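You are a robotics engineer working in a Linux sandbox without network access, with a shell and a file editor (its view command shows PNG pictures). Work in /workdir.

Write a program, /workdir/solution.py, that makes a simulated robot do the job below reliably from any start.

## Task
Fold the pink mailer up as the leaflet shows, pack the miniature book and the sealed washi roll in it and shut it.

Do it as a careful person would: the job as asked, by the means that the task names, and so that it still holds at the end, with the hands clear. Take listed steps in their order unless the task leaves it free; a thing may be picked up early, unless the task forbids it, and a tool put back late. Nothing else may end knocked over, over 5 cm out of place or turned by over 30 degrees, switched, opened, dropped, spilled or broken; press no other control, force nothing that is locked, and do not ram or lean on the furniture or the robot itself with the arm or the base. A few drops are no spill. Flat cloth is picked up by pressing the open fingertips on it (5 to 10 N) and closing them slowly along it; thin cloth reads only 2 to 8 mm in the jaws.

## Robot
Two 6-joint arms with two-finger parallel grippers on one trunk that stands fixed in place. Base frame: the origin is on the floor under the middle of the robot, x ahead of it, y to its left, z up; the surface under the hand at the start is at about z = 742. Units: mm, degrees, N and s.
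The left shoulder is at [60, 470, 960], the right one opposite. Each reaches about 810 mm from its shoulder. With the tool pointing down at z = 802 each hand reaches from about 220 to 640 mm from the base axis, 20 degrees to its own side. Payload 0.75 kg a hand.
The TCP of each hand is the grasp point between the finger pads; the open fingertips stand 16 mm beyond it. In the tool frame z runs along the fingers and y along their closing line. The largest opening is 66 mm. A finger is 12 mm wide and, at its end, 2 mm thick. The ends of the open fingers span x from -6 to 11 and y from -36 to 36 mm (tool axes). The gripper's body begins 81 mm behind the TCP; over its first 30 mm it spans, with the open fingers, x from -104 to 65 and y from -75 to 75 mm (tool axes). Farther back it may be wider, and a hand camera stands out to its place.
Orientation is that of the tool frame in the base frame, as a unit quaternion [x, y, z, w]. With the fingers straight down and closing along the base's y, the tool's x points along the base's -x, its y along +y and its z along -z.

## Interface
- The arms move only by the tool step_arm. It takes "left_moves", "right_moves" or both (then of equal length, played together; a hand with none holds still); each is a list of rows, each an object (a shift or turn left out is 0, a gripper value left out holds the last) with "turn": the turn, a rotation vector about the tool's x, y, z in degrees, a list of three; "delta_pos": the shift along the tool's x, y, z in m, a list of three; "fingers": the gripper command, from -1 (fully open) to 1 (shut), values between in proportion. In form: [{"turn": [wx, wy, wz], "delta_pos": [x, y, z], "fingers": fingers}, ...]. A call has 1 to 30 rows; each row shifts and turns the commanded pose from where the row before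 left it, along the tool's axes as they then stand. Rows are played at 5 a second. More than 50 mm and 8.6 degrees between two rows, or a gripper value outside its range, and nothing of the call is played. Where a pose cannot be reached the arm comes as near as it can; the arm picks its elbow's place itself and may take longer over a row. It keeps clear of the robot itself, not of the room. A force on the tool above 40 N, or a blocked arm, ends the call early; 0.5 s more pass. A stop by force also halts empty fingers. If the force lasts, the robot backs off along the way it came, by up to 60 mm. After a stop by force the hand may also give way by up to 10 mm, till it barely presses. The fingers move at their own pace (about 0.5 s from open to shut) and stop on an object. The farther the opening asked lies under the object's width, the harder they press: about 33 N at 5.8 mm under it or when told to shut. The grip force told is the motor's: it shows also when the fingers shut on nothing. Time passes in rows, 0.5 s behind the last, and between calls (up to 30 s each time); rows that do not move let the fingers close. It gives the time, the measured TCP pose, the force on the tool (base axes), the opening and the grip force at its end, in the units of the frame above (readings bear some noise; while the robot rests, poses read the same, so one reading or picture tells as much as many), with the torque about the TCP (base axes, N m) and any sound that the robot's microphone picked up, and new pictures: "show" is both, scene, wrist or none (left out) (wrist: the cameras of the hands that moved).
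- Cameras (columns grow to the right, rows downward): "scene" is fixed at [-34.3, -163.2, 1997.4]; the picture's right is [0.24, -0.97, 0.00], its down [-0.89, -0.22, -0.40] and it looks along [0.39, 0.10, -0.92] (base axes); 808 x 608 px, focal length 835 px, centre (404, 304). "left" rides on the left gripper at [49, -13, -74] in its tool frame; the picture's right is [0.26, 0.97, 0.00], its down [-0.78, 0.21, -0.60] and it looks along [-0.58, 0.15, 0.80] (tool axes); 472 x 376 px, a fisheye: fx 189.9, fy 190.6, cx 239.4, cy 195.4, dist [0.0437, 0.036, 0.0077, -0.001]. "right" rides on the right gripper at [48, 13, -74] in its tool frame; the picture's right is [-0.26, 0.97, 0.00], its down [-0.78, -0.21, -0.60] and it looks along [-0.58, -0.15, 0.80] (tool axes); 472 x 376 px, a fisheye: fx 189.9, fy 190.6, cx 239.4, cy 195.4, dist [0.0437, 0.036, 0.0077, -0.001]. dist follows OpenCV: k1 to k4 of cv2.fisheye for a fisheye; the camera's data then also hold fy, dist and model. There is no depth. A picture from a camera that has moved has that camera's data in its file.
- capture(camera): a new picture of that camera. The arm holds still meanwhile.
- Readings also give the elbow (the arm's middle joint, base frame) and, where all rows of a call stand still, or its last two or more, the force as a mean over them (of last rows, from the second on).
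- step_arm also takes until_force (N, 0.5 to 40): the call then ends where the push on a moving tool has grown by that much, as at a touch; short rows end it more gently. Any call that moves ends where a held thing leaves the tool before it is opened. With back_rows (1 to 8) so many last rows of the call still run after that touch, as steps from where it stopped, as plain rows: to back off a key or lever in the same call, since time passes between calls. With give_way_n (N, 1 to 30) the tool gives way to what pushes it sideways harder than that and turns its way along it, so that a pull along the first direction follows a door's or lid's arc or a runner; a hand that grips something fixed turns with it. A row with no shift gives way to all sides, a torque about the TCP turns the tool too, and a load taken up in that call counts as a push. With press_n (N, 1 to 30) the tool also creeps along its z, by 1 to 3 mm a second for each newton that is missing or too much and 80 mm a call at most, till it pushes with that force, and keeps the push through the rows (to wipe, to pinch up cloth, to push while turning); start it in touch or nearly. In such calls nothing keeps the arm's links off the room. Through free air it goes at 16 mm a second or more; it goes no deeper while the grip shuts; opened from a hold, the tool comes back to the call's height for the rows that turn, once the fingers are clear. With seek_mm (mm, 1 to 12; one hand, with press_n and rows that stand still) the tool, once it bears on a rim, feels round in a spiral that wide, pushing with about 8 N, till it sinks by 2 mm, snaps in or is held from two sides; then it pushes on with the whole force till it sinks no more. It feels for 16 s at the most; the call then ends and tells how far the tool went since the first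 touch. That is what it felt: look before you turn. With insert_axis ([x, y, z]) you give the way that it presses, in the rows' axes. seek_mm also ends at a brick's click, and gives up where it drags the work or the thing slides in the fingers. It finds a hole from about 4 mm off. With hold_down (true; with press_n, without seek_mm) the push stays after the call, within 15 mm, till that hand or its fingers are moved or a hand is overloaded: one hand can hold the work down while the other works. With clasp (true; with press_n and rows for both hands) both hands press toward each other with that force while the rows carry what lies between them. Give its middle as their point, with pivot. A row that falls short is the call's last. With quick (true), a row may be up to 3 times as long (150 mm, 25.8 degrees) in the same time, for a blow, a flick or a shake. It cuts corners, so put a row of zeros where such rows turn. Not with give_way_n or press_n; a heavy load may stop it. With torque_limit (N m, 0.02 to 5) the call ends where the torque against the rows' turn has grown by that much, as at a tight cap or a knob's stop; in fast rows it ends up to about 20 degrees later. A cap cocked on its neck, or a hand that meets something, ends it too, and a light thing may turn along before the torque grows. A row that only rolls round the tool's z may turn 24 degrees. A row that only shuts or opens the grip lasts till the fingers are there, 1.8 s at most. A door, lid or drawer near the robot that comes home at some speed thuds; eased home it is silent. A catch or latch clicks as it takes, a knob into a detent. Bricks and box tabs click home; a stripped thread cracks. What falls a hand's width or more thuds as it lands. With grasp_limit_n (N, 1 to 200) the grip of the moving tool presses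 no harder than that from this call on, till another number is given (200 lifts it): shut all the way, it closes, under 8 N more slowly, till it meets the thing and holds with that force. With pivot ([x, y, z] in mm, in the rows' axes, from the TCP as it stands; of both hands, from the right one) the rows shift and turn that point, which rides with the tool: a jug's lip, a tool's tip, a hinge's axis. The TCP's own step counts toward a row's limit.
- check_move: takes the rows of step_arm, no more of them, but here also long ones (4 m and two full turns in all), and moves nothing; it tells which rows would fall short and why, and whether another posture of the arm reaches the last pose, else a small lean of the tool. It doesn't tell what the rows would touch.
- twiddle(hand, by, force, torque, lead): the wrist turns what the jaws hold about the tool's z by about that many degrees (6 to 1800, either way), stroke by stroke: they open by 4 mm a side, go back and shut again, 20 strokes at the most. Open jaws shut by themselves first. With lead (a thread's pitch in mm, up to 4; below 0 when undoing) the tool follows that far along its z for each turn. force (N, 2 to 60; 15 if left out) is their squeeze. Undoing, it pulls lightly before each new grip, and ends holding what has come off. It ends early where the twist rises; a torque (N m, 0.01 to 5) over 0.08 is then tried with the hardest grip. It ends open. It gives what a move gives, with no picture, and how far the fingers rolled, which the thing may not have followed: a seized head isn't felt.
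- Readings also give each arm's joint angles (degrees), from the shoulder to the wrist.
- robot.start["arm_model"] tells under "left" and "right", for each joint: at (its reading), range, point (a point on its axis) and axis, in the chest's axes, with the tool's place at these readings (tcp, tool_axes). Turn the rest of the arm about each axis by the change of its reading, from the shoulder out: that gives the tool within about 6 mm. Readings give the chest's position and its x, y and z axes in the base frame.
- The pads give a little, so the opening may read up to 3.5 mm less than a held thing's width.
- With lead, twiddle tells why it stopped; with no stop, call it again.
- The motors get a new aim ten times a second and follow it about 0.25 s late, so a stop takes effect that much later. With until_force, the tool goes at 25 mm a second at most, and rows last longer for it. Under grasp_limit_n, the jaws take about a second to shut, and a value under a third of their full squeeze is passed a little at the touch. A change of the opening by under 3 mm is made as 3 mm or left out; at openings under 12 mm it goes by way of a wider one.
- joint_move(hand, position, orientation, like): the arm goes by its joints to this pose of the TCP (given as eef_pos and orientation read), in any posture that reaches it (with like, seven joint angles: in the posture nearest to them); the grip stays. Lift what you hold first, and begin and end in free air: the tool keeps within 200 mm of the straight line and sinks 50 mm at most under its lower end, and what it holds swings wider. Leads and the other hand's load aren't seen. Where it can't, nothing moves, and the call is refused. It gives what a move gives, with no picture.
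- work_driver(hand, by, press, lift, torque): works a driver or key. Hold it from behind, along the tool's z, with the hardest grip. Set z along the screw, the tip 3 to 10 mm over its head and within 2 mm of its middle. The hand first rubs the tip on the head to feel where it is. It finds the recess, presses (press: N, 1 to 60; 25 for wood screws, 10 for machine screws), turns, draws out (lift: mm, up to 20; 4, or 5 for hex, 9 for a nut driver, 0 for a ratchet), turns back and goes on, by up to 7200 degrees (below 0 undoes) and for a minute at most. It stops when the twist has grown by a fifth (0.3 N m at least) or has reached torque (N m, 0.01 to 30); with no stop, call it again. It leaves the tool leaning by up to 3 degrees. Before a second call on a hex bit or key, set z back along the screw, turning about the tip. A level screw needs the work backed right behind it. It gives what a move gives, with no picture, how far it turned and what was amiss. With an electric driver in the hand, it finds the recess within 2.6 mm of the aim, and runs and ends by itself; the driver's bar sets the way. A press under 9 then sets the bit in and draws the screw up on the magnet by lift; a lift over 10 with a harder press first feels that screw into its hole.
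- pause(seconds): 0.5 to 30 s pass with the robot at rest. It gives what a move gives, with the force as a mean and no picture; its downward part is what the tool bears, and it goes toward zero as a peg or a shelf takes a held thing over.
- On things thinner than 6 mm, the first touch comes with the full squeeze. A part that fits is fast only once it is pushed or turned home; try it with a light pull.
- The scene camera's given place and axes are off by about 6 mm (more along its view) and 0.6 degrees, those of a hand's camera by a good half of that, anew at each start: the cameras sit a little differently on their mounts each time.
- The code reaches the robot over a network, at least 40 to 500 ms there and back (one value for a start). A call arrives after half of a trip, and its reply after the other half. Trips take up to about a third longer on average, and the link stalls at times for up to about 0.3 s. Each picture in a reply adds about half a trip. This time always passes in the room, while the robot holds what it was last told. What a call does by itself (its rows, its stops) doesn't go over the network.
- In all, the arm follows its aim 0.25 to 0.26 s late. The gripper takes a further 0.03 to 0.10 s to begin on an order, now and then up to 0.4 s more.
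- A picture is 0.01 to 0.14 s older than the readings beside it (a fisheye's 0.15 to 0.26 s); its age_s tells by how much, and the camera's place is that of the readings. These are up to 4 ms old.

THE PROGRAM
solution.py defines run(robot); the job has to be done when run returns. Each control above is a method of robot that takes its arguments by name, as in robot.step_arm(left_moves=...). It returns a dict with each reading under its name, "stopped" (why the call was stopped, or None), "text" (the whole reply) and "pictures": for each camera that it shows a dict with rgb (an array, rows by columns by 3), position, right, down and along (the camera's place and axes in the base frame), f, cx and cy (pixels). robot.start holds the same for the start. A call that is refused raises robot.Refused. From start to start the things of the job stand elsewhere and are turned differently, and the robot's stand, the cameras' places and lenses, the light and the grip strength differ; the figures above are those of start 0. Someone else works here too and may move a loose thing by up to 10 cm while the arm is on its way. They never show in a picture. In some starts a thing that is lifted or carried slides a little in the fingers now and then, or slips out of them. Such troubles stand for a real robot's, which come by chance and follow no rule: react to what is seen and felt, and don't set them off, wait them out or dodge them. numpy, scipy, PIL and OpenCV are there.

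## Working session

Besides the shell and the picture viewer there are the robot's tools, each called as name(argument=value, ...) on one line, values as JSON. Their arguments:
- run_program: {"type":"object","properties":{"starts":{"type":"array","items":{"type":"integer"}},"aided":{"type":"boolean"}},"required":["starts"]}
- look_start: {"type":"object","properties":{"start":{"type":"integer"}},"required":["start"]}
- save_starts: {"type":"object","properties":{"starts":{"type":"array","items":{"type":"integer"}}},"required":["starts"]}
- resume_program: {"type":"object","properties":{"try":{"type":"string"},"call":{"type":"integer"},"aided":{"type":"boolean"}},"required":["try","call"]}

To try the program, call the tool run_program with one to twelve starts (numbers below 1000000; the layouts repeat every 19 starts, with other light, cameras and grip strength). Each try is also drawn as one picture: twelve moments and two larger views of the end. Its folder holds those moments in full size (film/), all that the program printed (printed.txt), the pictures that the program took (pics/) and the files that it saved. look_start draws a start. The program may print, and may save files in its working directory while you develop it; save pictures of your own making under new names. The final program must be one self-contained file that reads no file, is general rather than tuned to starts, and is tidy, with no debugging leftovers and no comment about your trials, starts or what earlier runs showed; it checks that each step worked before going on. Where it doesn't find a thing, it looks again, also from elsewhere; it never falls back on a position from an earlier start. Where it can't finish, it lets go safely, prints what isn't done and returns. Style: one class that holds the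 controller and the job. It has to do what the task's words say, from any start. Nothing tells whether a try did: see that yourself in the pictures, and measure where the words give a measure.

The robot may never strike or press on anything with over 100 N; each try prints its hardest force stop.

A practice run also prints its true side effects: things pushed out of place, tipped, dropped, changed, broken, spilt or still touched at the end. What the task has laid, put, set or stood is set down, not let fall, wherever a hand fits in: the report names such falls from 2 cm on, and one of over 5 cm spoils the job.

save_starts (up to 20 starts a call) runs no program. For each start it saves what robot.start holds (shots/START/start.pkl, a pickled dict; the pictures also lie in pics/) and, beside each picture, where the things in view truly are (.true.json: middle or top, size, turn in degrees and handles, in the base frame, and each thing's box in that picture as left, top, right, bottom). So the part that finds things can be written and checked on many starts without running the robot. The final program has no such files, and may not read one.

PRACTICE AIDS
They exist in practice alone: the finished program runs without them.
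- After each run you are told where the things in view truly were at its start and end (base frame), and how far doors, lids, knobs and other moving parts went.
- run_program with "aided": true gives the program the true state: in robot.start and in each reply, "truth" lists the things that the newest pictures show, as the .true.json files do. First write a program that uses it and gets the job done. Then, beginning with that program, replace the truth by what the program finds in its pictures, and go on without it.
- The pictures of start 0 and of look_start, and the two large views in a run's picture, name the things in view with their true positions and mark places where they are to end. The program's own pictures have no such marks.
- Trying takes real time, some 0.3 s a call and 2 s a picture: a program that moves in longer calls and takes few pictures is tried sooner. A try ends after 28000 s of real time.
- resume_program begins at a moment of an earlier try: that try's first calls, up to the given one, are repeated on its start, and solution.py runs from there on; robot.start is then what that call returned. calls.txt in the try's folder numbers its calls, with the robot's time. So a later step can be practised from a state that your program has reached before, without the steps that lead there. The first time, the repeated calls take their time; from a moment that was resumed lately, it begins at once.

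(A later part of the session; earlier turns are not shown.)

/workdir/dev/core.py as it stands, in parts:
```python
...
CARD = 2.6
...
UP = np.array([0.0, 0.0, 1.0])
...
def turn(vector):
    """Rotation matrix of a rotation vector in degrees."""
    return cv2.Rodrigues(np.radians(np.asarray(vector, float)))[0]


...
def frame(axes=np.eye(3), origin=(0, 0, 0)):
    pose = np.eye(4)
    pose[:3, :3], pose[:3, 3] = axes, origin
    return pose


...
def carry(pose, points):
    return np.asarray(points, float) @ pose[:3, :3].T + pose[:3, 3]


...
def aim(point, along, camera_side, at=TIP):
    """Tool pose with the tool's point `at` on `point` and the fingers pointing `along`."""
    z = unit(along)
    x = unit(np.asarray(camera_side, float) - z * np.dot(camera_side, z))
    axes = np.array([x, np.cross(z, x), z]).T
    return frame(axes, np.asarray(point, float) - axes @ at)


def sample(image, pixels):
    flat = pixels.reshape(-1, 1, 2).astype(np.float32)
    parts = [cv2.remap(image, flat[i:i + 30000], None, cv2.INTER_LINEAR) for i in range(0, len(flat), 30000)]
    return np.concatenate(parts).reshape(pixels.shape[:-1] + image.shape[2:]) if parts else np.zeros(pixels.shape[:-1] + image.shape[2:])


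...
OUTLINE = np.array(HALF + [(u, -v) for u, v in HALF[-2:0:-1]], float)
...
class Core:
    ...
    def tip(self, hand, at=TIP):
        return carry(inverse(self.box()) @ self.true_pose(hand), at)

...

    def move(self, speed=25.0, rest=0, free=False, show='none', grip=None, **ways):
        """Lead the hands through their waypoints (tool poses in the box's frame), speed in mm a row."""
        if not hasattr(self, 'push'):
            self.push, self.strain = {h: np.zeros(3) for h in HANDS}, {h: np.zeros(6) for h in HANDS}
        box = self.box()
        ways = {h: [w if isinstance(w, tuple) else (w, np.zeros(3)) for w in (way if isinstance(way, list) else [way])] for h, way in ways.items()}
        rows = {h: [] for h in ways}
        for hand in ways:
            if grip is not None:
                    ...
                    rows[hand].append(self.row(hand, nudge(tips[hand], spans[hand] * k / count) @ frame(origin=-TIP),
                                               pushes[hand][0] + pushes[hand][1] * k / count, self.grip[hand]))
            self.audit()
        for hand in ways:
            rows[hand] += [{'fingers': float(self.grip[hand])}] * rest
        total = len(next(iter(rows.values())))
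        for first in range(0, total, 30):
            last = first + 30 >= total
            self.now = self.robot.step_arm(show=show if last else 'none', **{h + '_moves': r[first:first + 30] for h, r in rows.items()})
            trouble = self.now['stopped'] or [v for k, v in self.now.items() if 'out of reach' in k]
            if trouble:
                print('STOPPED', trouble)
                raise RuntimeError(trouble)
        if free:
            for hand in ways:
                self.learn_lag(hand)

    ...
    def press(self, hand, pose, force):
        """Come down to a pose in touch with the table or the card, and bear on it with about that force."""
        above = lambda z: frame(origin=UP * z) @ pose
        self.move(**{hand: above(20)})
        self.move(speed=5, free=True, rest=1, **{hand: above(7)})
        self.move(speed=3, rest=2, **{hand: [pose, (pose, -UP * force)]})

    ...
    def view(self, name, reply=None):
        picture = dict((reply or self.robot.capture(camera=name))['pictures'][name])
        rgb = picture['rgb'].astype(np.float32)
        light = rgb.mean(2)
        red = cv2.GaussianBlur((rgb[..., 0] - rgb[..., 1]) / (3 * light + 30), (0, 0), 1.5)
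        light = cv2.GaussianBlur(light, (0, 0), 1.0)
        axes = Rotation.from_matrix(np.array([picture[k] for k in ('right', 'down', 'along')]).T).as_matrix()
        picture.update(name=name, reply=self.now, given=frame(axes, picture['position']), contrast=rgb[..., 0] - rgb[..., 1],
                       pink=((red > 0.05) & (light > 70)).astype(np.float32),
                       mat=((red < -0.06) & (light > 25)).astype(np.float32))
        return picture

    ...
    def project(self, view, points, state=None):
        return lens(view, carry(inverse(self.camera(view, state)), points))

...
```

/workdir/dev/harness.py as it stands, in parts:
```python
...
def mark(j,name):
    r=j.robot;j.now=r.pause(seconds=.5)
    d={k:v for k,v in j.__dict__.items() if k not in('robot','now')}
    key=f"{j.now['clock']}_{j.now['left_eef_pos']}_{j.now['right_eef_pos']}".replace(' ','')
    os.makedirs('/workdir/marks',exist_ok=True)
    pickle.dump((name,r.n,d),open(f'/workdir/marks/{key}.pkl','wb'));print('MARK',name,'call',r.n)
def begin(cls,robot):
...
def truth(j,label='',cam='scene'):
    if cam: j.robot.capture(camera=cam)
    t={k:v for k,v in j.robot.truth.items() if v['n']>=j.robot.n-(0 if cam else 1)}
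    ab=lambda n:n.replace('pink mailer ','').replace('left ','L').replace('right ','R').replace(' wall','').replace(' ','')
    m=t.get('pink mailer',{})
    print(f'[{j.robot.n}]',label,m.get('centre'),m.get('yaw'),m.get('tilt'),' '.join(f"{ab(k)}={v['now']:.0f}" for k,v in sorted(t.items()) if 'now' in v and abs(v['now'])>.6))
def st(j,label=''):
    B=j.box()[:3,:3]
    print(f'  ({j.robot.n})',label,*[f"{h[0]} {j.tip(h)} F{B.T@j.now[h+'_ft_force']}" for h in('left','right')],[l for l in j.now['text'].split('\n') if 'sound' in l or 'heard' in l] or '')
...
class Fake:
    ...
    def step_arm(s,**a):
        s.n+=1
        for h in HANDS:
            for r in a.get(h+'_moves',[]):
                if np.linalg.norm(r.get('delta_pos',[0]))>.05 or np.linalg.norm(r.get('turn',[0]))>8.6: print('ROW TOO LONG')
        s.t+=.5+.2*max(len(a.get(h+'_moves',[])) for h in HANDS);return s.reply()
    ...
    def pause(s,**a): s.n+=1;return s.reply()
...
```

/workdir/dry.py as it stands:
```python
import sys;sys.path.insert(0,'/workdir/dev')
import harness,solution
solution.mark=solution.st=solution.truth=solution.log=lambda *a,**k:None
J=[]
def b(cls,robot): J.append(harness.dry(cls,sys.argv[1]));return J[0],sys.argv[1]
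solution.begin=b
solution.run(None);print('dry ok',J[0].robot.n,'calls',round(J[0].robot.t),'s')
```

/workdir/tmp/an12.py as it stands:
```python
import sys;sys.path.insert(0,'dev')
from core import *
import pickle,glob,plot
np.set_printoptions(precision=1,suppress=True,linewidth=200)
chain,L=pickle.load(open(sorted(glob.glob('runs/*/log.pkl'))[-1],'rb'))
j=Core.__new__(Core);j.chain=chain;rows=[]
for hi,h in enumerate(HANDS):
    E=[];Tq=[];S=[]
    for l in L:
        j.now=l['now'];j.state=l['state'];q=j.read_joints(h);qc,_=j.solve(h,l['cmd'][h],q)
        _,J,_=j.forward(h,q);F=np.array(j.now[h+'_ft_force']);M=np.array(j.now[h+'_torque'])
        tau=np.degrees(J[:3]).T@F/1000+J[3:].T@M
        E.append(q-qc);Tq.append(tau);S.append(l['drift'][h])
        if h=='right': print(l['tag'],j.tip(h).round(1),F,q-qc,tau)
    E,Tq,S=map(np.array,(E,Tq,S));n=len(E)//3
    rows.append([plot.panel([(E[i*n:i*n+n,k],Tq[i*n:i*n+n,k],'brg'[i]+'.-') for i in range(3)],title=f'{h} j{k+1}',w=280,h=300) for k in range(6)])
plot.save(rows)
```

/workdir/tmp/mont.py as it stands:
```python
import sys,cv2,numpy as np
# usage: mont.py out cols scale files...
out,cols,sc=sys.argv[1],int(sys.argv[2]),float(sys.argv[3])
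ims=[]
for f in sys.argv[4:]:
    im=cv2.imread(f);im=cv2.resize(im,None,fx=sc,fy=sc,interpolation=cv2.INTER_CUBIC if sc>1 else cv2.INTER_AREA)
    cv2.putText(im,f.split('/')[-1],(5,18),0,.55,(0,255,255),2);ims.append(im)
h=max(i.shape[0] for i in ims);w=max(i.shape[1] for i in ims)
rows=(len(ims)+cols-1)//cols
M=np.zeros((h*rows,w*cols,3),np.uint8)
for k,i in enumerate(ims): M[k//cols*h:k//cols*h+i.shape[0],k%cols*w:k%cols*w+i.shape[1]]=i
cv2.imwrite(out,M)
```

resume_program(try="runs/006_start10", call=10)

```text
start 10: the program crashed; ended at 116 s after 41 calls; force stops 0; side effects: none; picture: runs/017_start10/film.png
truly, at the start (base frame, mm): pink mailer middle [316.0, 61.0, 743.0], turned -92.0 degrees; miniature book middle [476.0, -193.0, 751.0], turned 166.0 degrees; pink mailer inside top [320.0, 61.0, 745.0], turned -92.0 degrees; sealed washi roll middle [553.0, 236.0, 750.0], turned -68.0 degrees; pink mailer left inner wall middle [322.0, 244.0, 743.0], turned to 0.0 degrees (shut 90.0, open 0.0); pink mailer left wall top middle [321.0, 212.0, 743.0], turned to 0.0 degrees (shut 90.0, open 0.0); pink mailer left back ear middle [402.0, 167.0, 743.0], turned to 0.0 degrees (shut 90.0, open 0.0); pink mailer left outer wall middle [320.0, 179.0, 743.0], turned to -0.0 degrees (shut 90.0, open 0.0); folded blue t-shirt middle [369.0, 420.0, 773.0], turned -89.0 degrees; pink mailer left lid wing middle [485.0, 154.0, 743.0], turned to 0.0 degrees (shut 90.0, open 0.0); pink mailer left front ear middle [238.0, 172.0, 743.0], turned to -0.0 degrees (shut 90.0, open 0.0); folded blue t-shirt middle [379.0, 424.0, 752.0], turned -91.0 degrees; pink mailer right wall top middle [311.0, -90.0, 743.0], turned to 0.0 degrees (shut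 90.0, open 0.0); pink mailer right inner wall middle [310.0, -122.0, 743.0], turned to 0.0 degrees (shut 90.0, open 0.0); pink mailer right outer wall middle [312.0, -57.0, 743.0], turned to -0.0 degrees (shut 90.0, open 0.0); pink mailer right back ear middle [395.0, -50.0, 743.0], turned to 0.0 degrees (shut 90.0, open 0.0)
truly, at the end (base frame, mm): pink mailer middle [316.0, 61.0, 743.0], turned -92.0 degrees; miniature book middle [476.0, -193.0, 751.0], turned 166.0 degrees; pink mailer inside top [320.0, 61.0, 745.0], turned -92.0 degrees; sealed washi roll middle [553.0, 236.0, 750.0], turned -68.0 degrees; pink mailer right inner wall middle [310.0, -122.0, 743.0], turned to 0.0 degrees (shut 90.0, open 0.0); pink mailer left lid wing middle [485.0, 154.0, 743.0], turned to 0.0 degrees (shut 90.0, open 0.0); pink mailer right wall top middle [311.0, -90.0, 743.0], turned to 0.0 degrees (shut 90.0, open 0.0); pink mailer left back ear middle [402.0, 167.0, 743.0], turned to 0.0 degrees (shut 90.0, open 0.0); pink mailer right outer wall middle [312.0, -57.0, 743.0], turned to -0.0 degrees (shut 90.0, open 0.0); pink mailer right front ear middle [231.0, -45.0, 743.0], turned to -0.0 degrees (shut 90.0, open 0.0); pink mailer left inner wall middle [322.0, 244.0, 743.0], turned to 0.0 degrees (shut 90.0, open 0.0); pink mailer left wall top middle [321.0, 212.0, 743.0], turned to 0.0 degrees (shut 90.0, open 0.0); pink mailer left outer wall middle [320.0, 179.0, 743.0], turned to -0.0 degrees (shut 90.0, open 0.0); pink mailer right back ear middle [395.0, -50.0, 743.0], turned to 0.0 degrees (shut 90.0, open 0.0); yellow napkin middle [612.0, 383.0, 766.0], its own corners [[638.0, 480.0, 768.0], [605.0, 378.0, 742.0], [666.0, 284.0, 742.0], [678.0, 449.0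, 742.0]], 29% lying open; pink mailer lid middle [482.0, 56.0, 743.0], turned to -0.0 degrees (shut 90.0, open 0.0)
truly, parts that move: pink mailer left inner wall turns from 90 (shut) to 0 (open) degrees: 0 at the start, 0 to 0 on the way, 0 at the end; pink mailer left wall top turns from 90 (shut) to 0 (open) degrees: 0 at the start, 0 to 0 on the way, 0 at the end; pink mailer left back ear turns from 90 (shut) to 0 (open) degrees: 0 at the start, 0 to 0 on the way, 0 at the end; pink mailer left outer wall turns from 90 (shut) to 0 (open) degrees: -0 at the start, -0 to -0 on the way, -0 at the end; pink mailer left lid wing turns from 90 (shut) to 0 (open) degrees: 0 at the start, 0 to 0 on the way, 0 at the end; pink mailer left front ear turns from 90 (shut) to 0 (open) degrees: -0 at the start, -0 to -0 on the way, -0 at the end; pink mailer right wall top turns from 90 (shut) to 0 (open) degrees: 0 at the start, 0 to 0 on the way, 0 at the end; pink mailer right inner wall turns from 90 (shut) to 0 (open) degrees: 0 at the start, 0 to 0 on the way, 0 at the end
RESUME cal 0.4
STOPPED ["row 10 (row 10: the arm would meet the robot's body; short by 2.0 mm and 4.0 degrees)"]
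Traceback (most recent call last):
  File "solution.py", line 10, in run
    j.move(free=True,grip=1,**{h:X(h,40) for h in HANDS})
    ~~~~~~^^^^^^^^^^^^^^^^^^^^^^^^^^^^^^^^^^^^^^^^^^^^^^^
  File "/workdir/dev/core.py", line 232, in move
    raise RuntimeError(trouble)
RuntimeError: ["row 10 (row 10: the arm would meet the robot's body; short by 2.0 mm and 4.0 degrees)"]
```

```bash
cd /workdir && python3 tmp/an12.py
```

```text
free [ -21.  -251.    10.2] [0.3 0.9 1.5] [-0.2  0.   0.   0.1  0.2 -0.2] [ 0.2 -0.6 -0.5 -0.  -0.1 -0.1]
(0, 0, -10) [ -21.2 -251.3    0.5] [ 0.8 -0.3 20.3] [-0.2 -0.6 -0.4  0.2 -0.  -0.2] [-0.3 -7.3 -3.6 -0.1 -0.1 -0. ]
(0, 0, -20) [ -21.2 -251.2    0.3] [-0.2  0.2 29. ] [-0.2 -1.3 -0.9  0.3 -0.3 -0.3] [  0.2 -10.6  -5.2  -0.   -0.2  -0.1]
(7, 0, -20) [ -20.9 -251.6    0.7] [-7.7 -4.3 11.4] [ 0.7  0.2  0.3  0.4  0.8 -0. ] [ 1.2 -2.5  1.6  0.4  1.5  0.1]
(14, 0, -20) [  -9.6 -253.2    1.7] [-0.8 -2.6  0.9] [-0.1  0.7  0.6  0.2  0.5 -0.2] [-0.4  0.2  1.  -0.1  0.6  0. ]
(7, 0, -20) [ -11.8 -252.9    0.5] [ 5.5  1.9 14.4] [-0.8 -0.6 -0.7 -0.3 -0.7 -0. ] [-1.1 -6.5 -5.  -0.3 -1.3  0. ]
(0, 7, -20) [ -12.3 -252.     0.8] [ 3.3 -4.3  6.4] [-1.8 -0.1  0.4 -0.4 -0.2 -0.4] [-1.9 -2.3 -0.8 -0.7 -0.  -0.1]
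(0, 14, -20) [ -23.5 -239.1    1.6] [-1.5 -2.   0.1] [-0.   0.8  0.9  0.5 -0.  -0.3] [ 0.   0.6  1.2 -0.   0.6 -0. ]
(0, 7, -20) [ -23.5 -241.2    0.6] [ 1.4  6.  16.5] [ 0.6 -0.9 -0.7  0.6 -0.8 -0. ] [ 0.8 -7.4 -5.7  0.5 -1.5  0.1]
(-7, 0, -20) [ -23.7 -241.     0.5] [10.5 13.7 23.5] [ 0.2 -1.4 -1.7  0.4 -1.9 -0. ] [ -0.1 -12.2 -12.1   0.2  -3.8   0. ]
(-14, 0, -20) [ -24.  -241.     0.4] [13.8 14.3 22.5] [-0.4 -1.6 -2.2 -0.1 -2.1  0.3] [ -0.9 -12.7 -13.3  -0.1  -4.6   0. ]
(-7, 0, -20) [ -25.5 -244.5    0.5] [5.4 9.6 9.1] [ 0.5 -0.1 -0.7  0.2 -0.9 -0. ] [ 0.6 -5.5 -6.5  0.2 -2.2  0. ]
(0, -7, -20) [ -26.2 -246.8    0.5] [ 4.5 14.9 16.4] [ 1.6 -0.9 -1.3  0.8 -1.4 -0.4] [ 1.9 -9.  -9.5  0.7 -3.1  0.1]
(0, -14, -20) [ -26.3 -247.2    0.2] [ 5.  18.2 26.6] [ 1.9 -2.2 -1.7  1.2 -2.1 -0.8] [  2.6 -13.4 -12.7   0.9  -3.9   0. ]
(0, -7, -20) [ -26.2 -249.4    0.8] [1.5 5.9 7.5] [ 1.  -0.1 -0.3  0.2 -0.7  0.1] [ 0.9 -4.1 -4.1  0.3 -1.4  0. ]
(0, 0, -20) [ -26.2 -249.7    0.8] [-3.1 -1.2  4.5] [ 0.5  0.1  0.3 -0.   0.1 -0.3] [ 0.7 -1.2  0.3  0.1  0.4 -0.1]
(0, 0, -10) [ -23.3 -250.3    1.3] [-1.5 -1.2  0.6] [ 0.   0.8  0.7  0.4 -0.  -0.3] [ 0.2  0.3  0.9 -0.   0.5 -0. ]
free [ -19.8 -250.1    8.7] [-2.8 -1.8  2.6] [ 0.1  0.3  0.8  0.4 -0.4 -0.3] [ 0.3 -0.1  1.2 -0.3  0.  -0.1]
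(0, 0, -10) [ -19.5 -249.8    1.2] [4.5 6.2 8.1] [ 0.  -0.5 -0.5  0.7  0.7 -0.1] [ 0.2 -4.3 -4.5  0.8  1.5  0. ]
(0, 0, -20) [ -19.9 -250.2    1. ] [ 6.1  8.9 12.3] [ 0.  -1.2 -0.9  0.9  1.2 -0.3] [ 0.3 -6.4 -6.5  1.1  2.4  0.1]
(7, 0, -20) [ -19.2 -250.8    1.2] [-8.1 -4.  12.3] [ 0.7  0.4  0.7  0.1  0.9 -0.1] [ 1.2 -2.2  2.3 -0.4  1.6  0.1]
(14, 0, -20) [  -5.8 -254.1    2. ] [-1.4 -1.1  0.5] [-0.1  0.4  0.6 -0.9  0.1  0.8] [ 0.2  0.2  0.7 -0.2  0.1 -0. ]
(7, 0, -20) [  -7.6 -252.9    1.2] [ 4.4  0.7 17.2] [-0.9 -0.7 -1.   0.7  0.4  0.2] [-1.1 -6.7 -4.4  0.9  1.7  0.1]
(0, 7, -20) [  -8.1 -252.7    1.3] [10.8  2.  10.3] [-1.9 -0.8 -1.1  1.2 -0.1 -0. ] [-2.4 -5.7 -6.3  1.3  0.7  0. ]
(0, 14, -20) [ -22.7 -243.5    2.4] [ 0.3 -0.3  0.9] [-0.1  0.5  0.3 -0.7  0.   0.7] [-0.1 -0.3 -0.1 -0.  -0.1 -0.1]
(0, 7, -20) [ -23.1 -244.7    1.3] [5.2 7.2 9.3] [ 0.6 -0.8 -0.8  0.8  0.7 -0. ] [ 0.2 -5.  -5.3  0.9  1.8 -0. ]
(-7, 0, -20) [ -23.5 -245.3    1.2] [ 8.6 11.3 15.9] [ 0.2 -1.3 -1.9  1.1  1.1  0.1] [ 0.2 -8.4 -8.7  1.5  2.9 -0. ]
(-14, 0, -20) [ -24.3 -245.6    1.1] [13.6 11.6 17.6] [-0.6 -1.7 -2.3  1.8  0.6 -0.2] [ -1.1 -10.  -10.9   2.    2.8  -0.1]
(-7, 0, -20) [ -25.1 -247.7    1.4] [2.6 5.4 5.9] [ 0.5 -0.1 -0.7  0.2  0.5  0.5] [ 0.5 -3.2 -3.3  0.6  1.4  0.1]
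(0, -7, -20) [ -24.9 -248.     1.4] [-2.8  3.9 12.7] [ 1.6 -0.2 -0.4  0.5  1.  -0. ] [ 1.7 -4.3 -1.9  0.1  2.5 -0. ]
(0, -14, -20) [ -25.2 -248.2    0.9] [ 3.  14.3 20.1] [ 2.1 -1.7 -1.4  2.   1.6 -0.4] [ 2.3 -9.1 -7.9  1.1  4.3  0. ]
(0, -7, -20) [ -25.4 -249.5    1.3] [-0.8  5.9  6.6] [ 1.  -0.2 -0.1  0.5  0.7  0.1] [ 1.5 -2.9 -2.3  0.3  1.8  0. ]
(0, 0, -20) [ -25.2 -249.3    1.4] [-3.5  1.1  6.2] [ 0.6 -0.   0.3  0.2  0.3 -0. ] [ 1.1 -1.5  0.2 -0.1  1.   0.1]
(0, 0, -10) [ -21.1 -251.8    2.1] [-2.3 -0.8 -0.7] [-0.3  0.6  0.6 -0.6 -0.1  0.5] [ 0.4  0.7  1.2 -0.2 -0.1  0. ]
```

View /workdir/tmp/a.png

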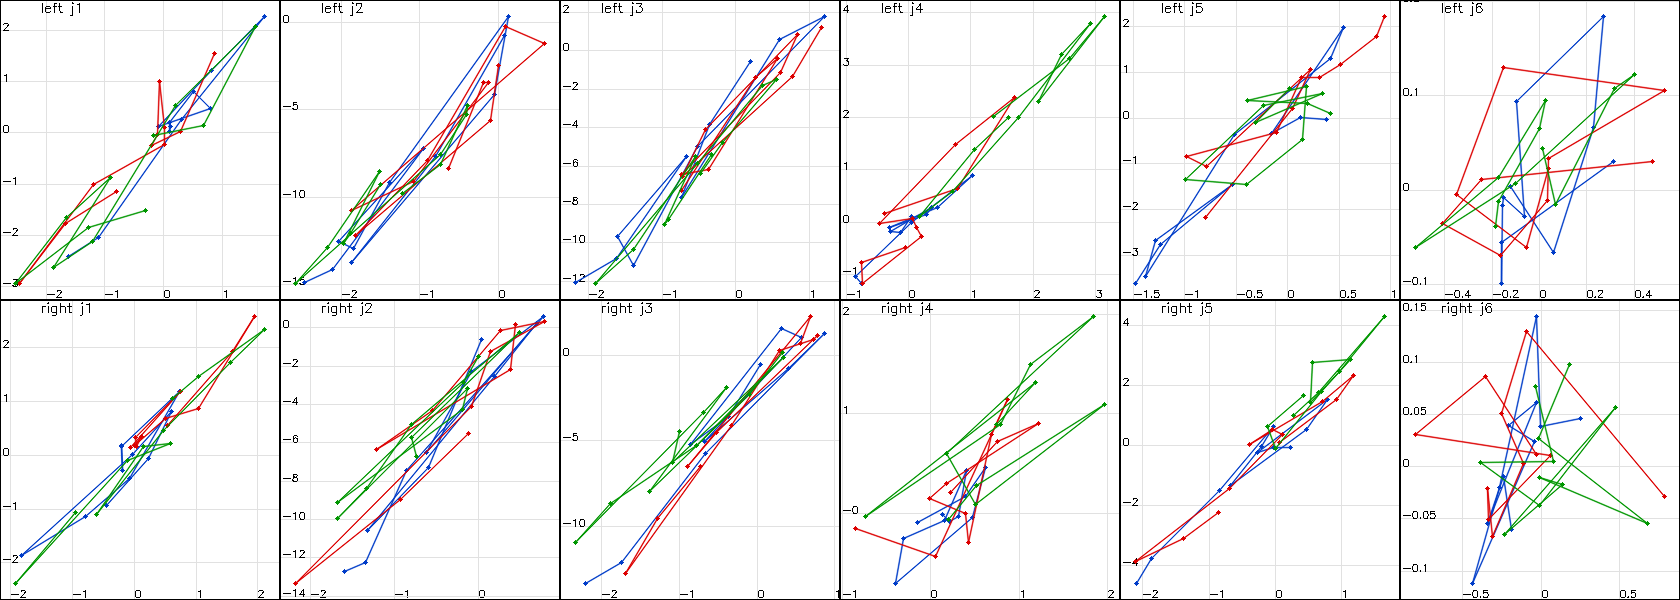

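```bash
cd /workdir && sed -i 's/^STIFFNESS = .*/STIFFNESS = np.array([1.25, 4.7, 4.3, 1.1, 2.1, 1.0])/' dev/core.py && python3 - <<'EOF'
s=open('/workdir/dev/core.py').read()
s=s.replace("show='none', grip=None, **ways):","show='none', grip=None, squeeze=None, **ways):")
s=s.replace("self.now = self.robot.step_arm(show=show if last else 'none', **{","self.now = self.robot.step_arm(show=show if last else 'none', **({'grasp_limit_n': squeeze} if squeeze else {}), **{")
open('/workdir/dev/core.py','w').write(s)
EOF
cat > solution.py <<'EOF'
import sys; sys.path.insert(0,'/workdir/dev')
from core import *
from harness import *
def run(robot):
    j,at=begin(Core,robot)
    sn=lambda a:np.sin(np.radians(a));cs=lambda a:np.cos(np.radians(a))
    def R(op,a,v=-75,z=CARD+.5): return aim([76,v,z],[0,-sn(a),-cs(a)],[-1,0,0],np.array([2.5,op/2,16.]))
    j.move(left=aim([0,300,200],[0,0,-1],[-1,0,0]),right=R(66,0,z=60),grip=-1)
    j.press('right',R(66,-3),12);st(j,j.tip('right',np.array([2.5,-33,16.])))
    mark(j,'down')
    P=-UP*14
    j.move(right=(R(66,-3),P),rest=6,grip=1,squeeze=6);op=j.now['right_opening'];st(j,(op,j.now['right_grip_force']))
    v=j.tip('right',np.array([2.5,op/2,16.]))[1];print(v)
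    truth(j,'shut',cam='right')
    for a in (0,3,6,10,15,20,30,40):
        j.move(speed=3,right=(R(op,a,v),P));st(j,(j.now['right_opening'],j.now['right_grip_force'],j.tip('right',np.array([2.5,-op/2,16.]))));truth(j,a,cam='right')
    j.move(right=(R(op,a,v),P),rest=4,grip=-1);truth(j,'released',cam='right')
    j.robot.pause(seconds=10);truth(j,'wait',cam='right')
EOF
python3 dry.py cal
```

```text
-107.95910887966963
OUT OF REACH right [390. -49. 760.] 10.9 [ 56.  70.  29. -11.  98.  59.]
OUT OF REACH right [390. -48. 760.] 42.9 [ 56.  70.  23. -12. 103.  59.]
OUT OF REACH right [390. -48. 759.] 89.8 [ 57.  70.  23. -13. 105.  59.]
OUT OF REACH right [390. -47. 759.] 156.9 [ 57.  70.   2. -17. 126.  53.]
OUT OF REACH right [390. -47. 759.] 152.6 [ 57.  70.   2. -17. 121.  55.]
ROW TOO LONG
OUT OF REACH right [390. -46. 759.] 127.9 [ 58.  70.  27. -15. 107.  60.]
OUT OF REACH right [390. -46. 758.] 129.9 [ 58.  68.  27. -16. 108.  60.]
OUT OF REACH right [390. -45. 758.] 132.0 [ 58.  66.  27. -17. 109.  60.]
OUT OF REACH right [390. -45. 758.] 134.3 [ 58.  65.  27. -17. 110.  60.]
OUT OF REACH right [390. -44. 757.] 136.6 [ 59.  64.  27. -18. 112.  61.]
ROW TOO LONG
OUT OF REACH right [390. -44. 757.] 136.6 [ 59.  64.  27. -18. 112.  61.]
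dry ok 15 calls 19 s
```

resume_program(try="runs/006_start10", call=10, aided=true)

```text
start 10: the program crashed; ended at 48 s after 20 calls; force stops 0; side effects: mailer back is still touched; picture: runs/018_start10/film.png
truly, at the start (base frame, mm): pink mailer middle [316.0, 61.0, 743.0], turned -92.0 degrees; miniature book middle [476.0, -193.0, 751.0], turned 166.0 degrees; pink mailer inside top [320.0, 61.0, 745.0], turned -92.0 degrees; sealed washi roll middle [553.0, 236.0, 750.0], turned -68.0 degrees; pink mailer left inner wall middle [322.0, 244.0, 743.0], turned to 0.0 degrees (shut 90.0, open 0.0); pink mailer left wall top middle [321.0, 212.0, 743.0], turned to 0.0 degrees (shut 90.0, open 0.0); pink mailer left back ear middle [402.0, 167.0, 743.0], turned to 0.0 degrees (shut 90.0, open 0.0); pink mailer left outer wall middle [320.0, 179.0, 743.0], turned to -0.0 degrees (shut 90.0, open 0.0); folded blue t-shirt middle [369.0, 420.0, 773.0], turned -89.0 degrees; pink mailer left lid wing middle [485.0, 154.0, 743.0], turned to 0.0 degrees (shut 90.0, open 0.0); pink mailer left front ear middle [238.0, 172.0, 743.0], turned to -0.0 degrees (shut 90.0, open 0.0); folded blue t-shirt middle [379.0, 424.0, 752.0], turned -91.0 degrees; pink mailer right wall top middle [311.0, -90.0, 743.0], turned to 0.0 degrees (shut 90.0, open 0.0); pink mailer right inner wall middle [310.0, -122.0, 743.0], turned to 0.0 degrees (shut 90.0, open 0.0); pink mailer right outer wall middle [312.0, -57.0, 743.0], turned to -0.0 degrees (shut 90.0, open 0.0); pink mailer right back ear middle [395.0, -50.0, 743.0], turned to 0.0 degrees (shut 90.0, open 0.0)
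truly, at the end (base frame, mm): pink mailer middle [309.0, 33.0, 744.0], turned -93.0 degrees; miniature book middle [476.0, -193.0, 751.0], turned 166.0 degrees; pink mailer inside top [313.0, 32.0, 745.0], turned -93.0 degrees; sealed washi roll middle [553.0, 236.0, 750.0], turned -68.0 degrees; pink mailer right back ear middle [386.0, -80.0, 744.0], turned to 0.4 degrees (shut 90.0, open 0.0); pink mailer back wall middle [393.0, 29.0, 743.0], turned to -0.0 degrees (shut 90.0, open 0.0); pink mailer right lid wing middle [470.0, -74.0, 744.0], turned to 0.1 degrees (shut 90.0, open 0.0); pink mailer right outer wall middle [303.0, -85.0, 744.0], turned to 0.0 degrees (shut 90.0, open 0.0); pink mailer right wall top middle [302.0, -118.0, 744.0], turned to -0.0 degrees (shut 90.0, open 0.0); pink mailer lid middle [474.0, 24.0, 743.0], turned to 0.0 degrees (shut 90.0, open 0.0); pink mailer right inner wall middle [300.0, -150.0, 744.0], turned to -0.0 degrees (shut 90.0, open 0.0); pink mailer right front ear middle [222.0, -72.0, 744.0], turned to 0.0 degrees (shut 90.0, open 0.0); pink mailer tuck flap middle [553.0, 21.0, 744.0], turned to -0.0 degrees (shut 90.0, open 0.0); pink mailer front wall middle [226.0, 37.0, 744.0], turned to -0.0 degrees (shut 90.0, open 0.0); pink mailer left back ear middle [397.0, 137.0, 744.0], turned to 0.0 degrees (shut 90.0, open 0.0); pink mailer left lid wing middle [480.0, 123.0, 744.0], turned to 0.0 degrees (shut 90.0, open 0.0)
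truly, parts that move: pink mailer left inner wall turns from 90 (shut) to 0 (open) degrees: 0 at the start, 0 to 0 on the way, 0 at the end; pink mailer left wall top turns from 90 (shut) to 0 (open) degrees: 0 at the start, 0 to 0 on the way, 0 at the end; pink mailer left back ear turns from 90 (shut) to 0 (open) degrees: 0 at the start, 0 to 0 on the way, 0 at the end; pink mailer left outer wall turns from 90 (shut) to 0 (open) degrees: -0 at the start, -0 to -0 on the way, -0 at the end; pink mailer left lid wing turns from 90 (shut) to 0 (open) degrees: 0 at the start, 0 to 0 on the way, 0 at the end; pink mailer left front ear turns from 90 (shut) to 0 (open) degrees: -0 at the start, -0 to -0 on the way, -0 at the end; pink mailer right wall top turns from 90 (shut) to 0 (open) degrees: 0 at the start, 0 to 0 on the way, -0 at the end; pink mailer right inner wall turns from 90 (shut) to 0 (open) degrees: 0 at the start, 0 to 0 on the way, -0 at the end
 2.1 -0.7 -1.4] r [  76.3 -108.5    2.8] F[ 0.4 -0.9 14.3] 
[19] 0 [316.0, 60.0, 744.0] -92.0 0 
  (20) (42.0, 1.7, array([  74.7, -136.7,    5.3])) l [ -1.1 300.  198.7] F[ 2.2 -1.2 -0.6] r [  74.9 -105.8    4.1] F[ 0.1  1.7 14.5] 
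[21] 3 [315.0, 56.0, 744.0] -92.0 0 
  (22) (21.6, 1.4, array([  71.8, -136.5,    7.4])) l [ -1.2 300.2 198.7] F[ 2.2 -1.5 -0.8] r [  71.8 -105.8    4.5] F[ 1.8  3.1 11.6] 
[23] 6 [311.0, 46.0, 744.0] -92.0 0 
  (24) (0.0, 20.4, array([  70.1, -136.9,    8.7])) l [ -1.3 300.2 198.8] F[ 2.2 -0.8 -0.2] r [  69.8 -106.5    3.3] F[-2.1 -1.6 10.2] 
[25] 10 [310.0, 36.0, 744.0] -93.0 0 
  (26) (0.0, 20.4, array([  69.7, -137.5,   11.2])) l [ -1.8 300.  198.7] F[ 1.9 -1.  -1.1] r [  69.4 -107.7    3.2] F[-3.8 -3.6 10.6] 
[27] 15 [310.0, 35.0, 744.0] -93.0 0 
  (28) (0.0, 20.0, array([  69.2, -138.6,   14.2])) l [ -1.9 300.  198.7] F[ 2.4 -1.3 -1.3] r [  69.  -109.7    3.5] F[-4.7 -6.4  6.5] 
[29] 20 [309.0, 33.0, 744.0] -93.0 0 
OUT OF REACH right [390. -49. 772.] 29.8 [ 56.  70.  24. -12. 104.  58.]
OUT OF REACH right [390. -48. 773.] 78.7 [ 57.  70.  20. -13. 108.  58.]
OUT OF REACH right [390. -47. 774.] 139.8 [ 57.  70.   2. -16. 124.  54.]
OUT OF REACH right [390. -46. 774.] 128.4 [ 57.  70.  10. -16. 115.  56.]
Traceback (most recent call last):
  File "solution.py", line 16, in run
    j.move(speed=3,right=(R(op,a,v),P));st(j,(j.now['right_opening'],j.now['right_grip_force'],j.tip('right',np.array([2.5,-op/2,16.]))));truth(j,a,cam='right')
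    ~~~~~~^^^^^^^^^^^^^^^^^^^^^^^^^^^^^
  File "/workdir/dev/core.py", line 228, in move
    self.now = self.robot.step_arm(show=show if last else 'none', **({'grasp_limit_n': squeeze} if squeeze else {}), **{h + '_moves': r[first:first + 30] for h, r in rows.items()})
               ~~~~~~~~~~~~~~~~~~~^^^^^^^^^^^^^^^^^^^^^^^^^^^^^^^^^^^^^^^^^^^^^^^^^^^^^^^^^^^^^^^^^^^^^^^^^^^^^^^^^^^^^^^^^^^^^^^^^^^^^^^^^^^^^^^^^^^^^^^^^^^^^^^^^^^^^^^^^^^^^^^^^^
  File "/workdir/dev/harness.py", line 8, in g
    s.n+=1;o=f(**a)
             ~^^^^^
Refused: row 4 steps farther than a row can; nothing moved
```

```bash
cd /workdir && head -12 runs/018_start10/printed.txt; python3 tmp/mont.py tmp/a.png 2 1.4 $(ls runs/018_start10/pics/*right.png | head -4)
```

```text
RESUME cal 0.4
  (14) [  76.5 -142.8    0.4] l [ -0.6 299.6 198.5] F[ 3.6 -1.2 -0.2] r [  76.5 -109.8    2. ] F[-1.3 -2.  18.9] 
MARK down call 15
  (16) (61.7, 3.7) l [ -0.8 299.9 198.7] F[ 2.8 -1.1 -1.3] r [  76.7 -111.7    1.9] F[-2.6 -3.4 19.5] 
-80.89041412472524
[17] shut [316.0, 60.0, 744.0] -92.0 0 
  (18) (54.6, 6.4, array([  76.2, -139.3,    2.5])) l [ -1.  299.9 198.7] F[ 2.1 -0.7 -1.4] r [  76.3 -108.5    2.8] F[ 0.4 -0.9 14.3] 
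[19] 0 [316.0, 60.0, 744.0] -92.0 0 
  (20) (42.0, 1.7, array([  74.7, -136.7,    5.3])) l [ -1.1 300.  198.7] F[ 2.2 -1.2 -0.6] r [  74.9 -105.8    4.1] F[ 0.1  1.7 14.5] 
[21] 3 [315.0, 56.0, 744.0] -92.0 0 
  (22) (21.6, 1.4, array([  71.8, -136.5,    7.4])) l [ -1.2 300.2 198.7] F[ 2.2 -1.5 -0.8] r [  71.8 -105.8    4.5] F[ 1.8  3.1 11.6] 
[23] 6 [311.0, 46.0, 744.0] -92.0 0 
```

View /workdir/tmp/a.png

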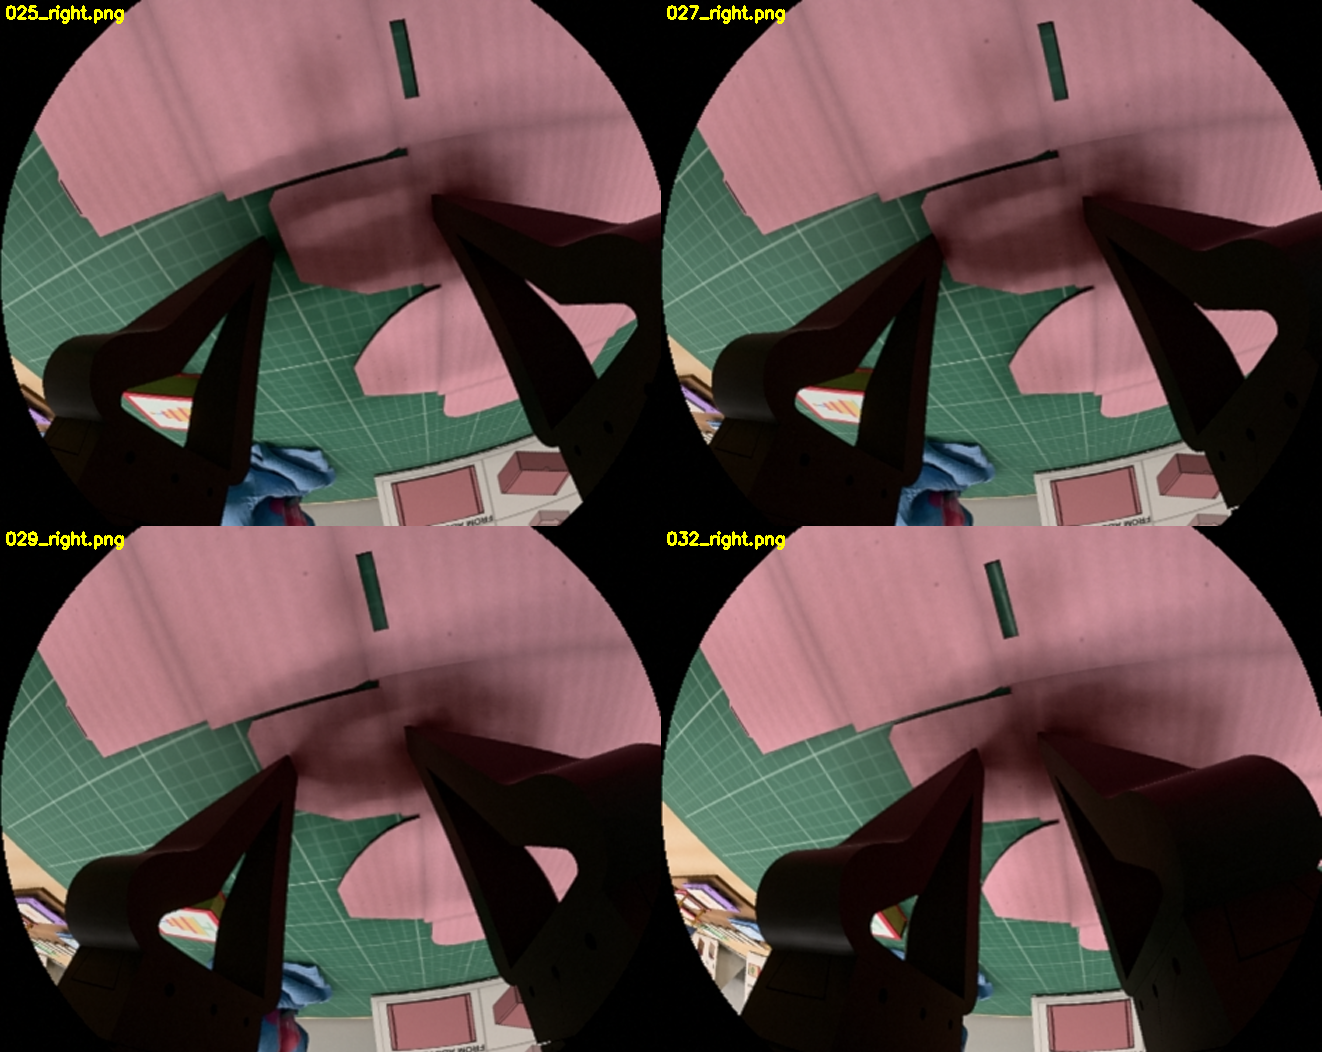

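```bash
cd /workdir && cat > tmp/lay.py <<'EOF'
import sys;sys.path.insert(0,'dev')
from core import *
import json,glob,pickle
ims=[]
S=0.36
def px(p): p=np.asarray(p,float);return np.round(np.stack([(560-p[...,1])*S,(800-p[...,0])*S],-1)).astype(np.int32)
for k in range(19):
    T={}
    for f in glob.glob(f'shots/{k}/pics/*.true.json'):
        for t in json.load(open(f))['things']: T[t['name']+str(t.get('foot_top_z'))]=t
    s=pickle.load(open(f'shots/{k}/start.pkl','rb'));p=s['pictures']['scene']
    j=Core.__new__(Core);j.state=np.zeros(33);j.now=s;v=j.view('scene',s)
    h,w=int(680*S),int(1120*S);g=np.stack(np.broadcast_arrays(800-np.arange(h)[:,None]/S,560-np.arange(w)[None]/S,742.),-1)
    im=sample(p['rgb'],j.project(v,g))[...,::-1].copy()
    o=[]
    for t in T.values():
        n=t['name']
        if n=='pink mailer': P=carry(frame(turn([0,0,t['yaw']+90]),t['centre']),np.c_[OUTLINE,0*OUTLINE[:,0]]);cv2.polylines(im,[px(P)],1,(255,255,255));o.insert(0,('box',t['centre'][:2],t['yaw']+90))
        elif 'mailer' not in n and 'size' in t and 'centre' in t:
            a,b=np.array(t['size'][:2])/2;P=carry(frame(turn([0,0,t.get('yaw',0)]),t['centre']),[[a,b,0],[-a,b,0],[-a,-b,0],[a,-b,0]]);cv2.polylines(im,[px(P)],1,(0,255,255));o.append((n[-5:],t['centre'][:2]))
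        elif 'mailer' not in n: o.append((n,t.get('centre')))
    P=carry(frame(turn([0,0,0]),[360,0,0]),np.c_[OUTLINE,0*OUTLINE[:,0]]);cv2.polylines(im,[px(P)],1,(255,0,0))
    cv2.putText(im,str(k),(5,20),0,.7,(0,255,255),2);ims.append(im);print(k,str(o).replace('.0','').replace("'",''))
ims.append(0*im)
cv2.imwrite('tmp/a.png',np.vstack([np.hstack(ims[i:i+4]) for i in range(0,20,4)]))
EOF
python3 tmp/lay.py
```

```text
0 [(box, [341, 9], -15), ( book, [458, -277]), ( roll, [524, 143]), (shirt, [369, 320])]
1 [(box, [318, 32], 7), ( book, [523, -151]), ( roll, [498, 223])]
2 [(box, [308, -104], 21), ( book, [392, -404]), ( roll, [551, 99])]
3 [(box, [300, -2], 18), ( book, [436, -261]), ( roll, [512, 220])]
4 [(box, [354, -84], 15), ( book, [502, -374]), ( roll, [589, 106]), (blue t-shirt, [717, -386, 774]), (shirt, [419, 270]), (shirt, [429, 274]), ( page, [524, -655])]
5 [(box, [287, -44], 5), ( book, [470, -245]), ( roll, [549, 131]), (shirt, [369, 320])]
6 [(box, [357, 0], 9), ( book, [522, -271]), ( roll, [586, 165])]
7 [(box, [378, 73], -17), ( book, [508, -198]), ( roll, [584, 242])]
8 [(box, [314, 68], -18), ( book, [513, -156]), ( roll, [479, 252]), (strip, [612, -650]), ( page, [474, -505]), ( page, [562, -505]), (shirt, [369, 420]), (shirt, [379, 425]), ( page, [650, -505])]
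9 [(box, [368, 77], -12), ( book, [433, -163]), ( roll, [521, 274]), (shirt, [369, 470]), (yellow napkin, [612, 434, 766]), (shirt, [379, 475])]
10 [(box, [316, 61], -2), ( book, [476, -193]), ( roll, [553, 236]), (shirt, [369, 420]), (shirt, [379, 424])]
11 [(box, [360, -45], -19), ( book, [476, -302]), ( roll, [563, 112])]
12 [(box, [324, -107], 13), ( book, [442, -346]), ( roll, [535, 88]), (blue t-shirt, [667, -386, 774]), (shirt, [369, 270])]
13 [(box, [345, -8], -7), ( book, [524, -312]), ( roll, [512, 159]), (shirt, [369, 320])]
14 [(box, [336, 109], -18), ( book, [468, -152]), ( roll, [546, 258]), (shirt, [369, 420]), (shirt, [379, 424])]
15 [(box, [325, 6], -15), ( book, [511, -215]), ( roll, [535, 164])]
16 [(box, [285, -51], 0), ( book, [503, -255]), ( roll, [479, 155])]
17 [(box, [301, 24], -12), ( book, [428, -258]), ( roll, [550, 189])]
18 [(box, [310, -105], 23), ( book, [481, -353]), ( roll, [542, 108])]
```

View /workdir/tmp/a.png

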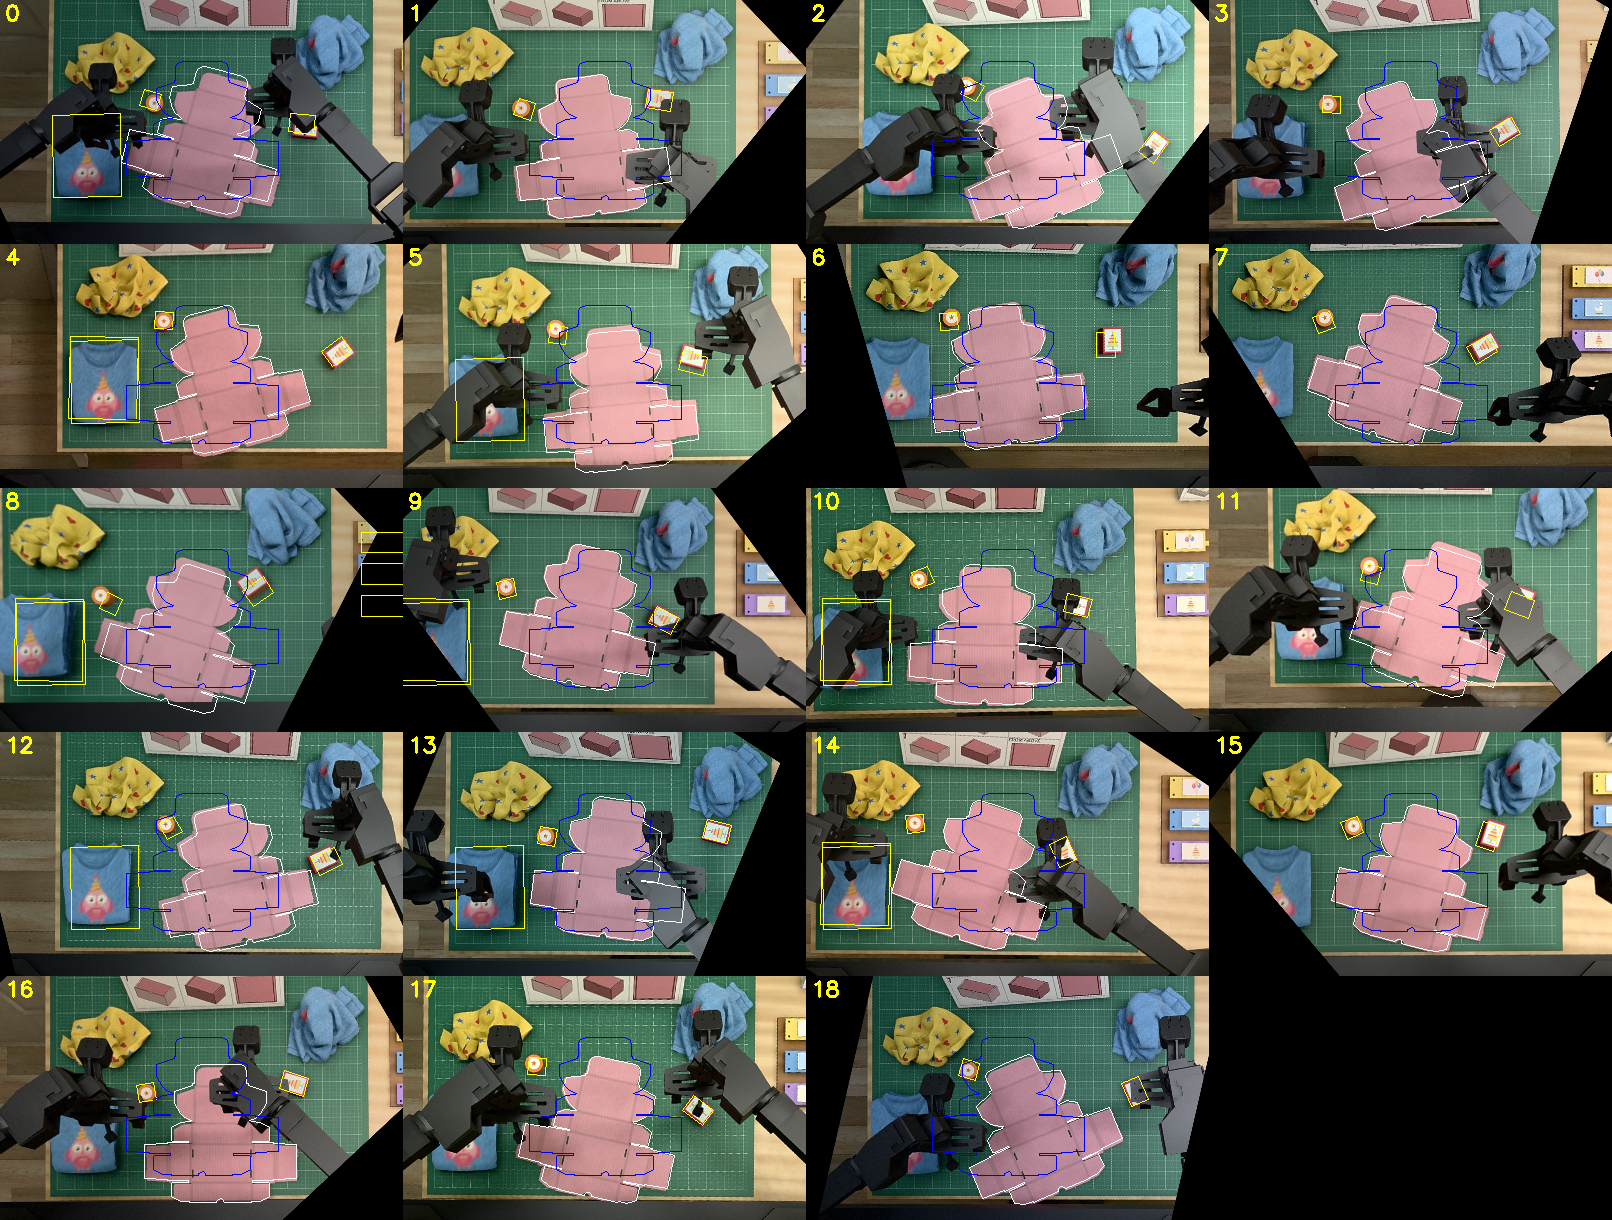

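```bash
cd /workdir
cat > solution.py <<'EOF'
import sys; sys.path.insert(0,'/workdir/dev')
from core import *
from harness import *
def run(robot):
    j,at=begin(Core,robot)
    sn=lambda a:np.sin(np.radians(a));cs=lambda a:np.cos(np.radians(a))
    def R(op,a,v=73,z=CARD+.5): return aim([76,v,z],[0,sn(a),-cs(a)],[-1,0,0],np.array([2.5,-op/2,16.]))
    j.move(right=aim([0,-300,200],[0,0,-1],[-1,0,0]),left=R(66,0,z=60),grip=-1)
    j.press('left',R(66,-3),12);st(j,j.tip('left',np.array([2.5,33,16.])))
    P=-UP*16
    j.move(left=(R(66,-3),P),rest=12,grip=1,squeeze=8);op=j.now['left_opening'];st(j,(op,j.now['left_grip_force']))
    v=j.tip('left',np.array([2.5,-op/2,16.]))[1];print(v)
    truth(j,'shut',cam='left')
    for a in (0,3,6,10,15,20,30,40):
        j.move(speed=3,left=(R(op,a,v),P));st(j,(j.now['left_opening'],j.now['left_grip_force'],j.tip('left',np.array([2.5,op/2,16.]))));truth(j,a,cam='left')
    j.move(left=(R(op,a,v),P),rest=4,grip=-1);truth(j,'released',cam='left')
    j.robot.pause(seconds=10);truth(j,'wait',cam='left')
EOF
python3 dry.py cal
```

```text
105.95882177085295
dry ok 15 calls 20 s
```

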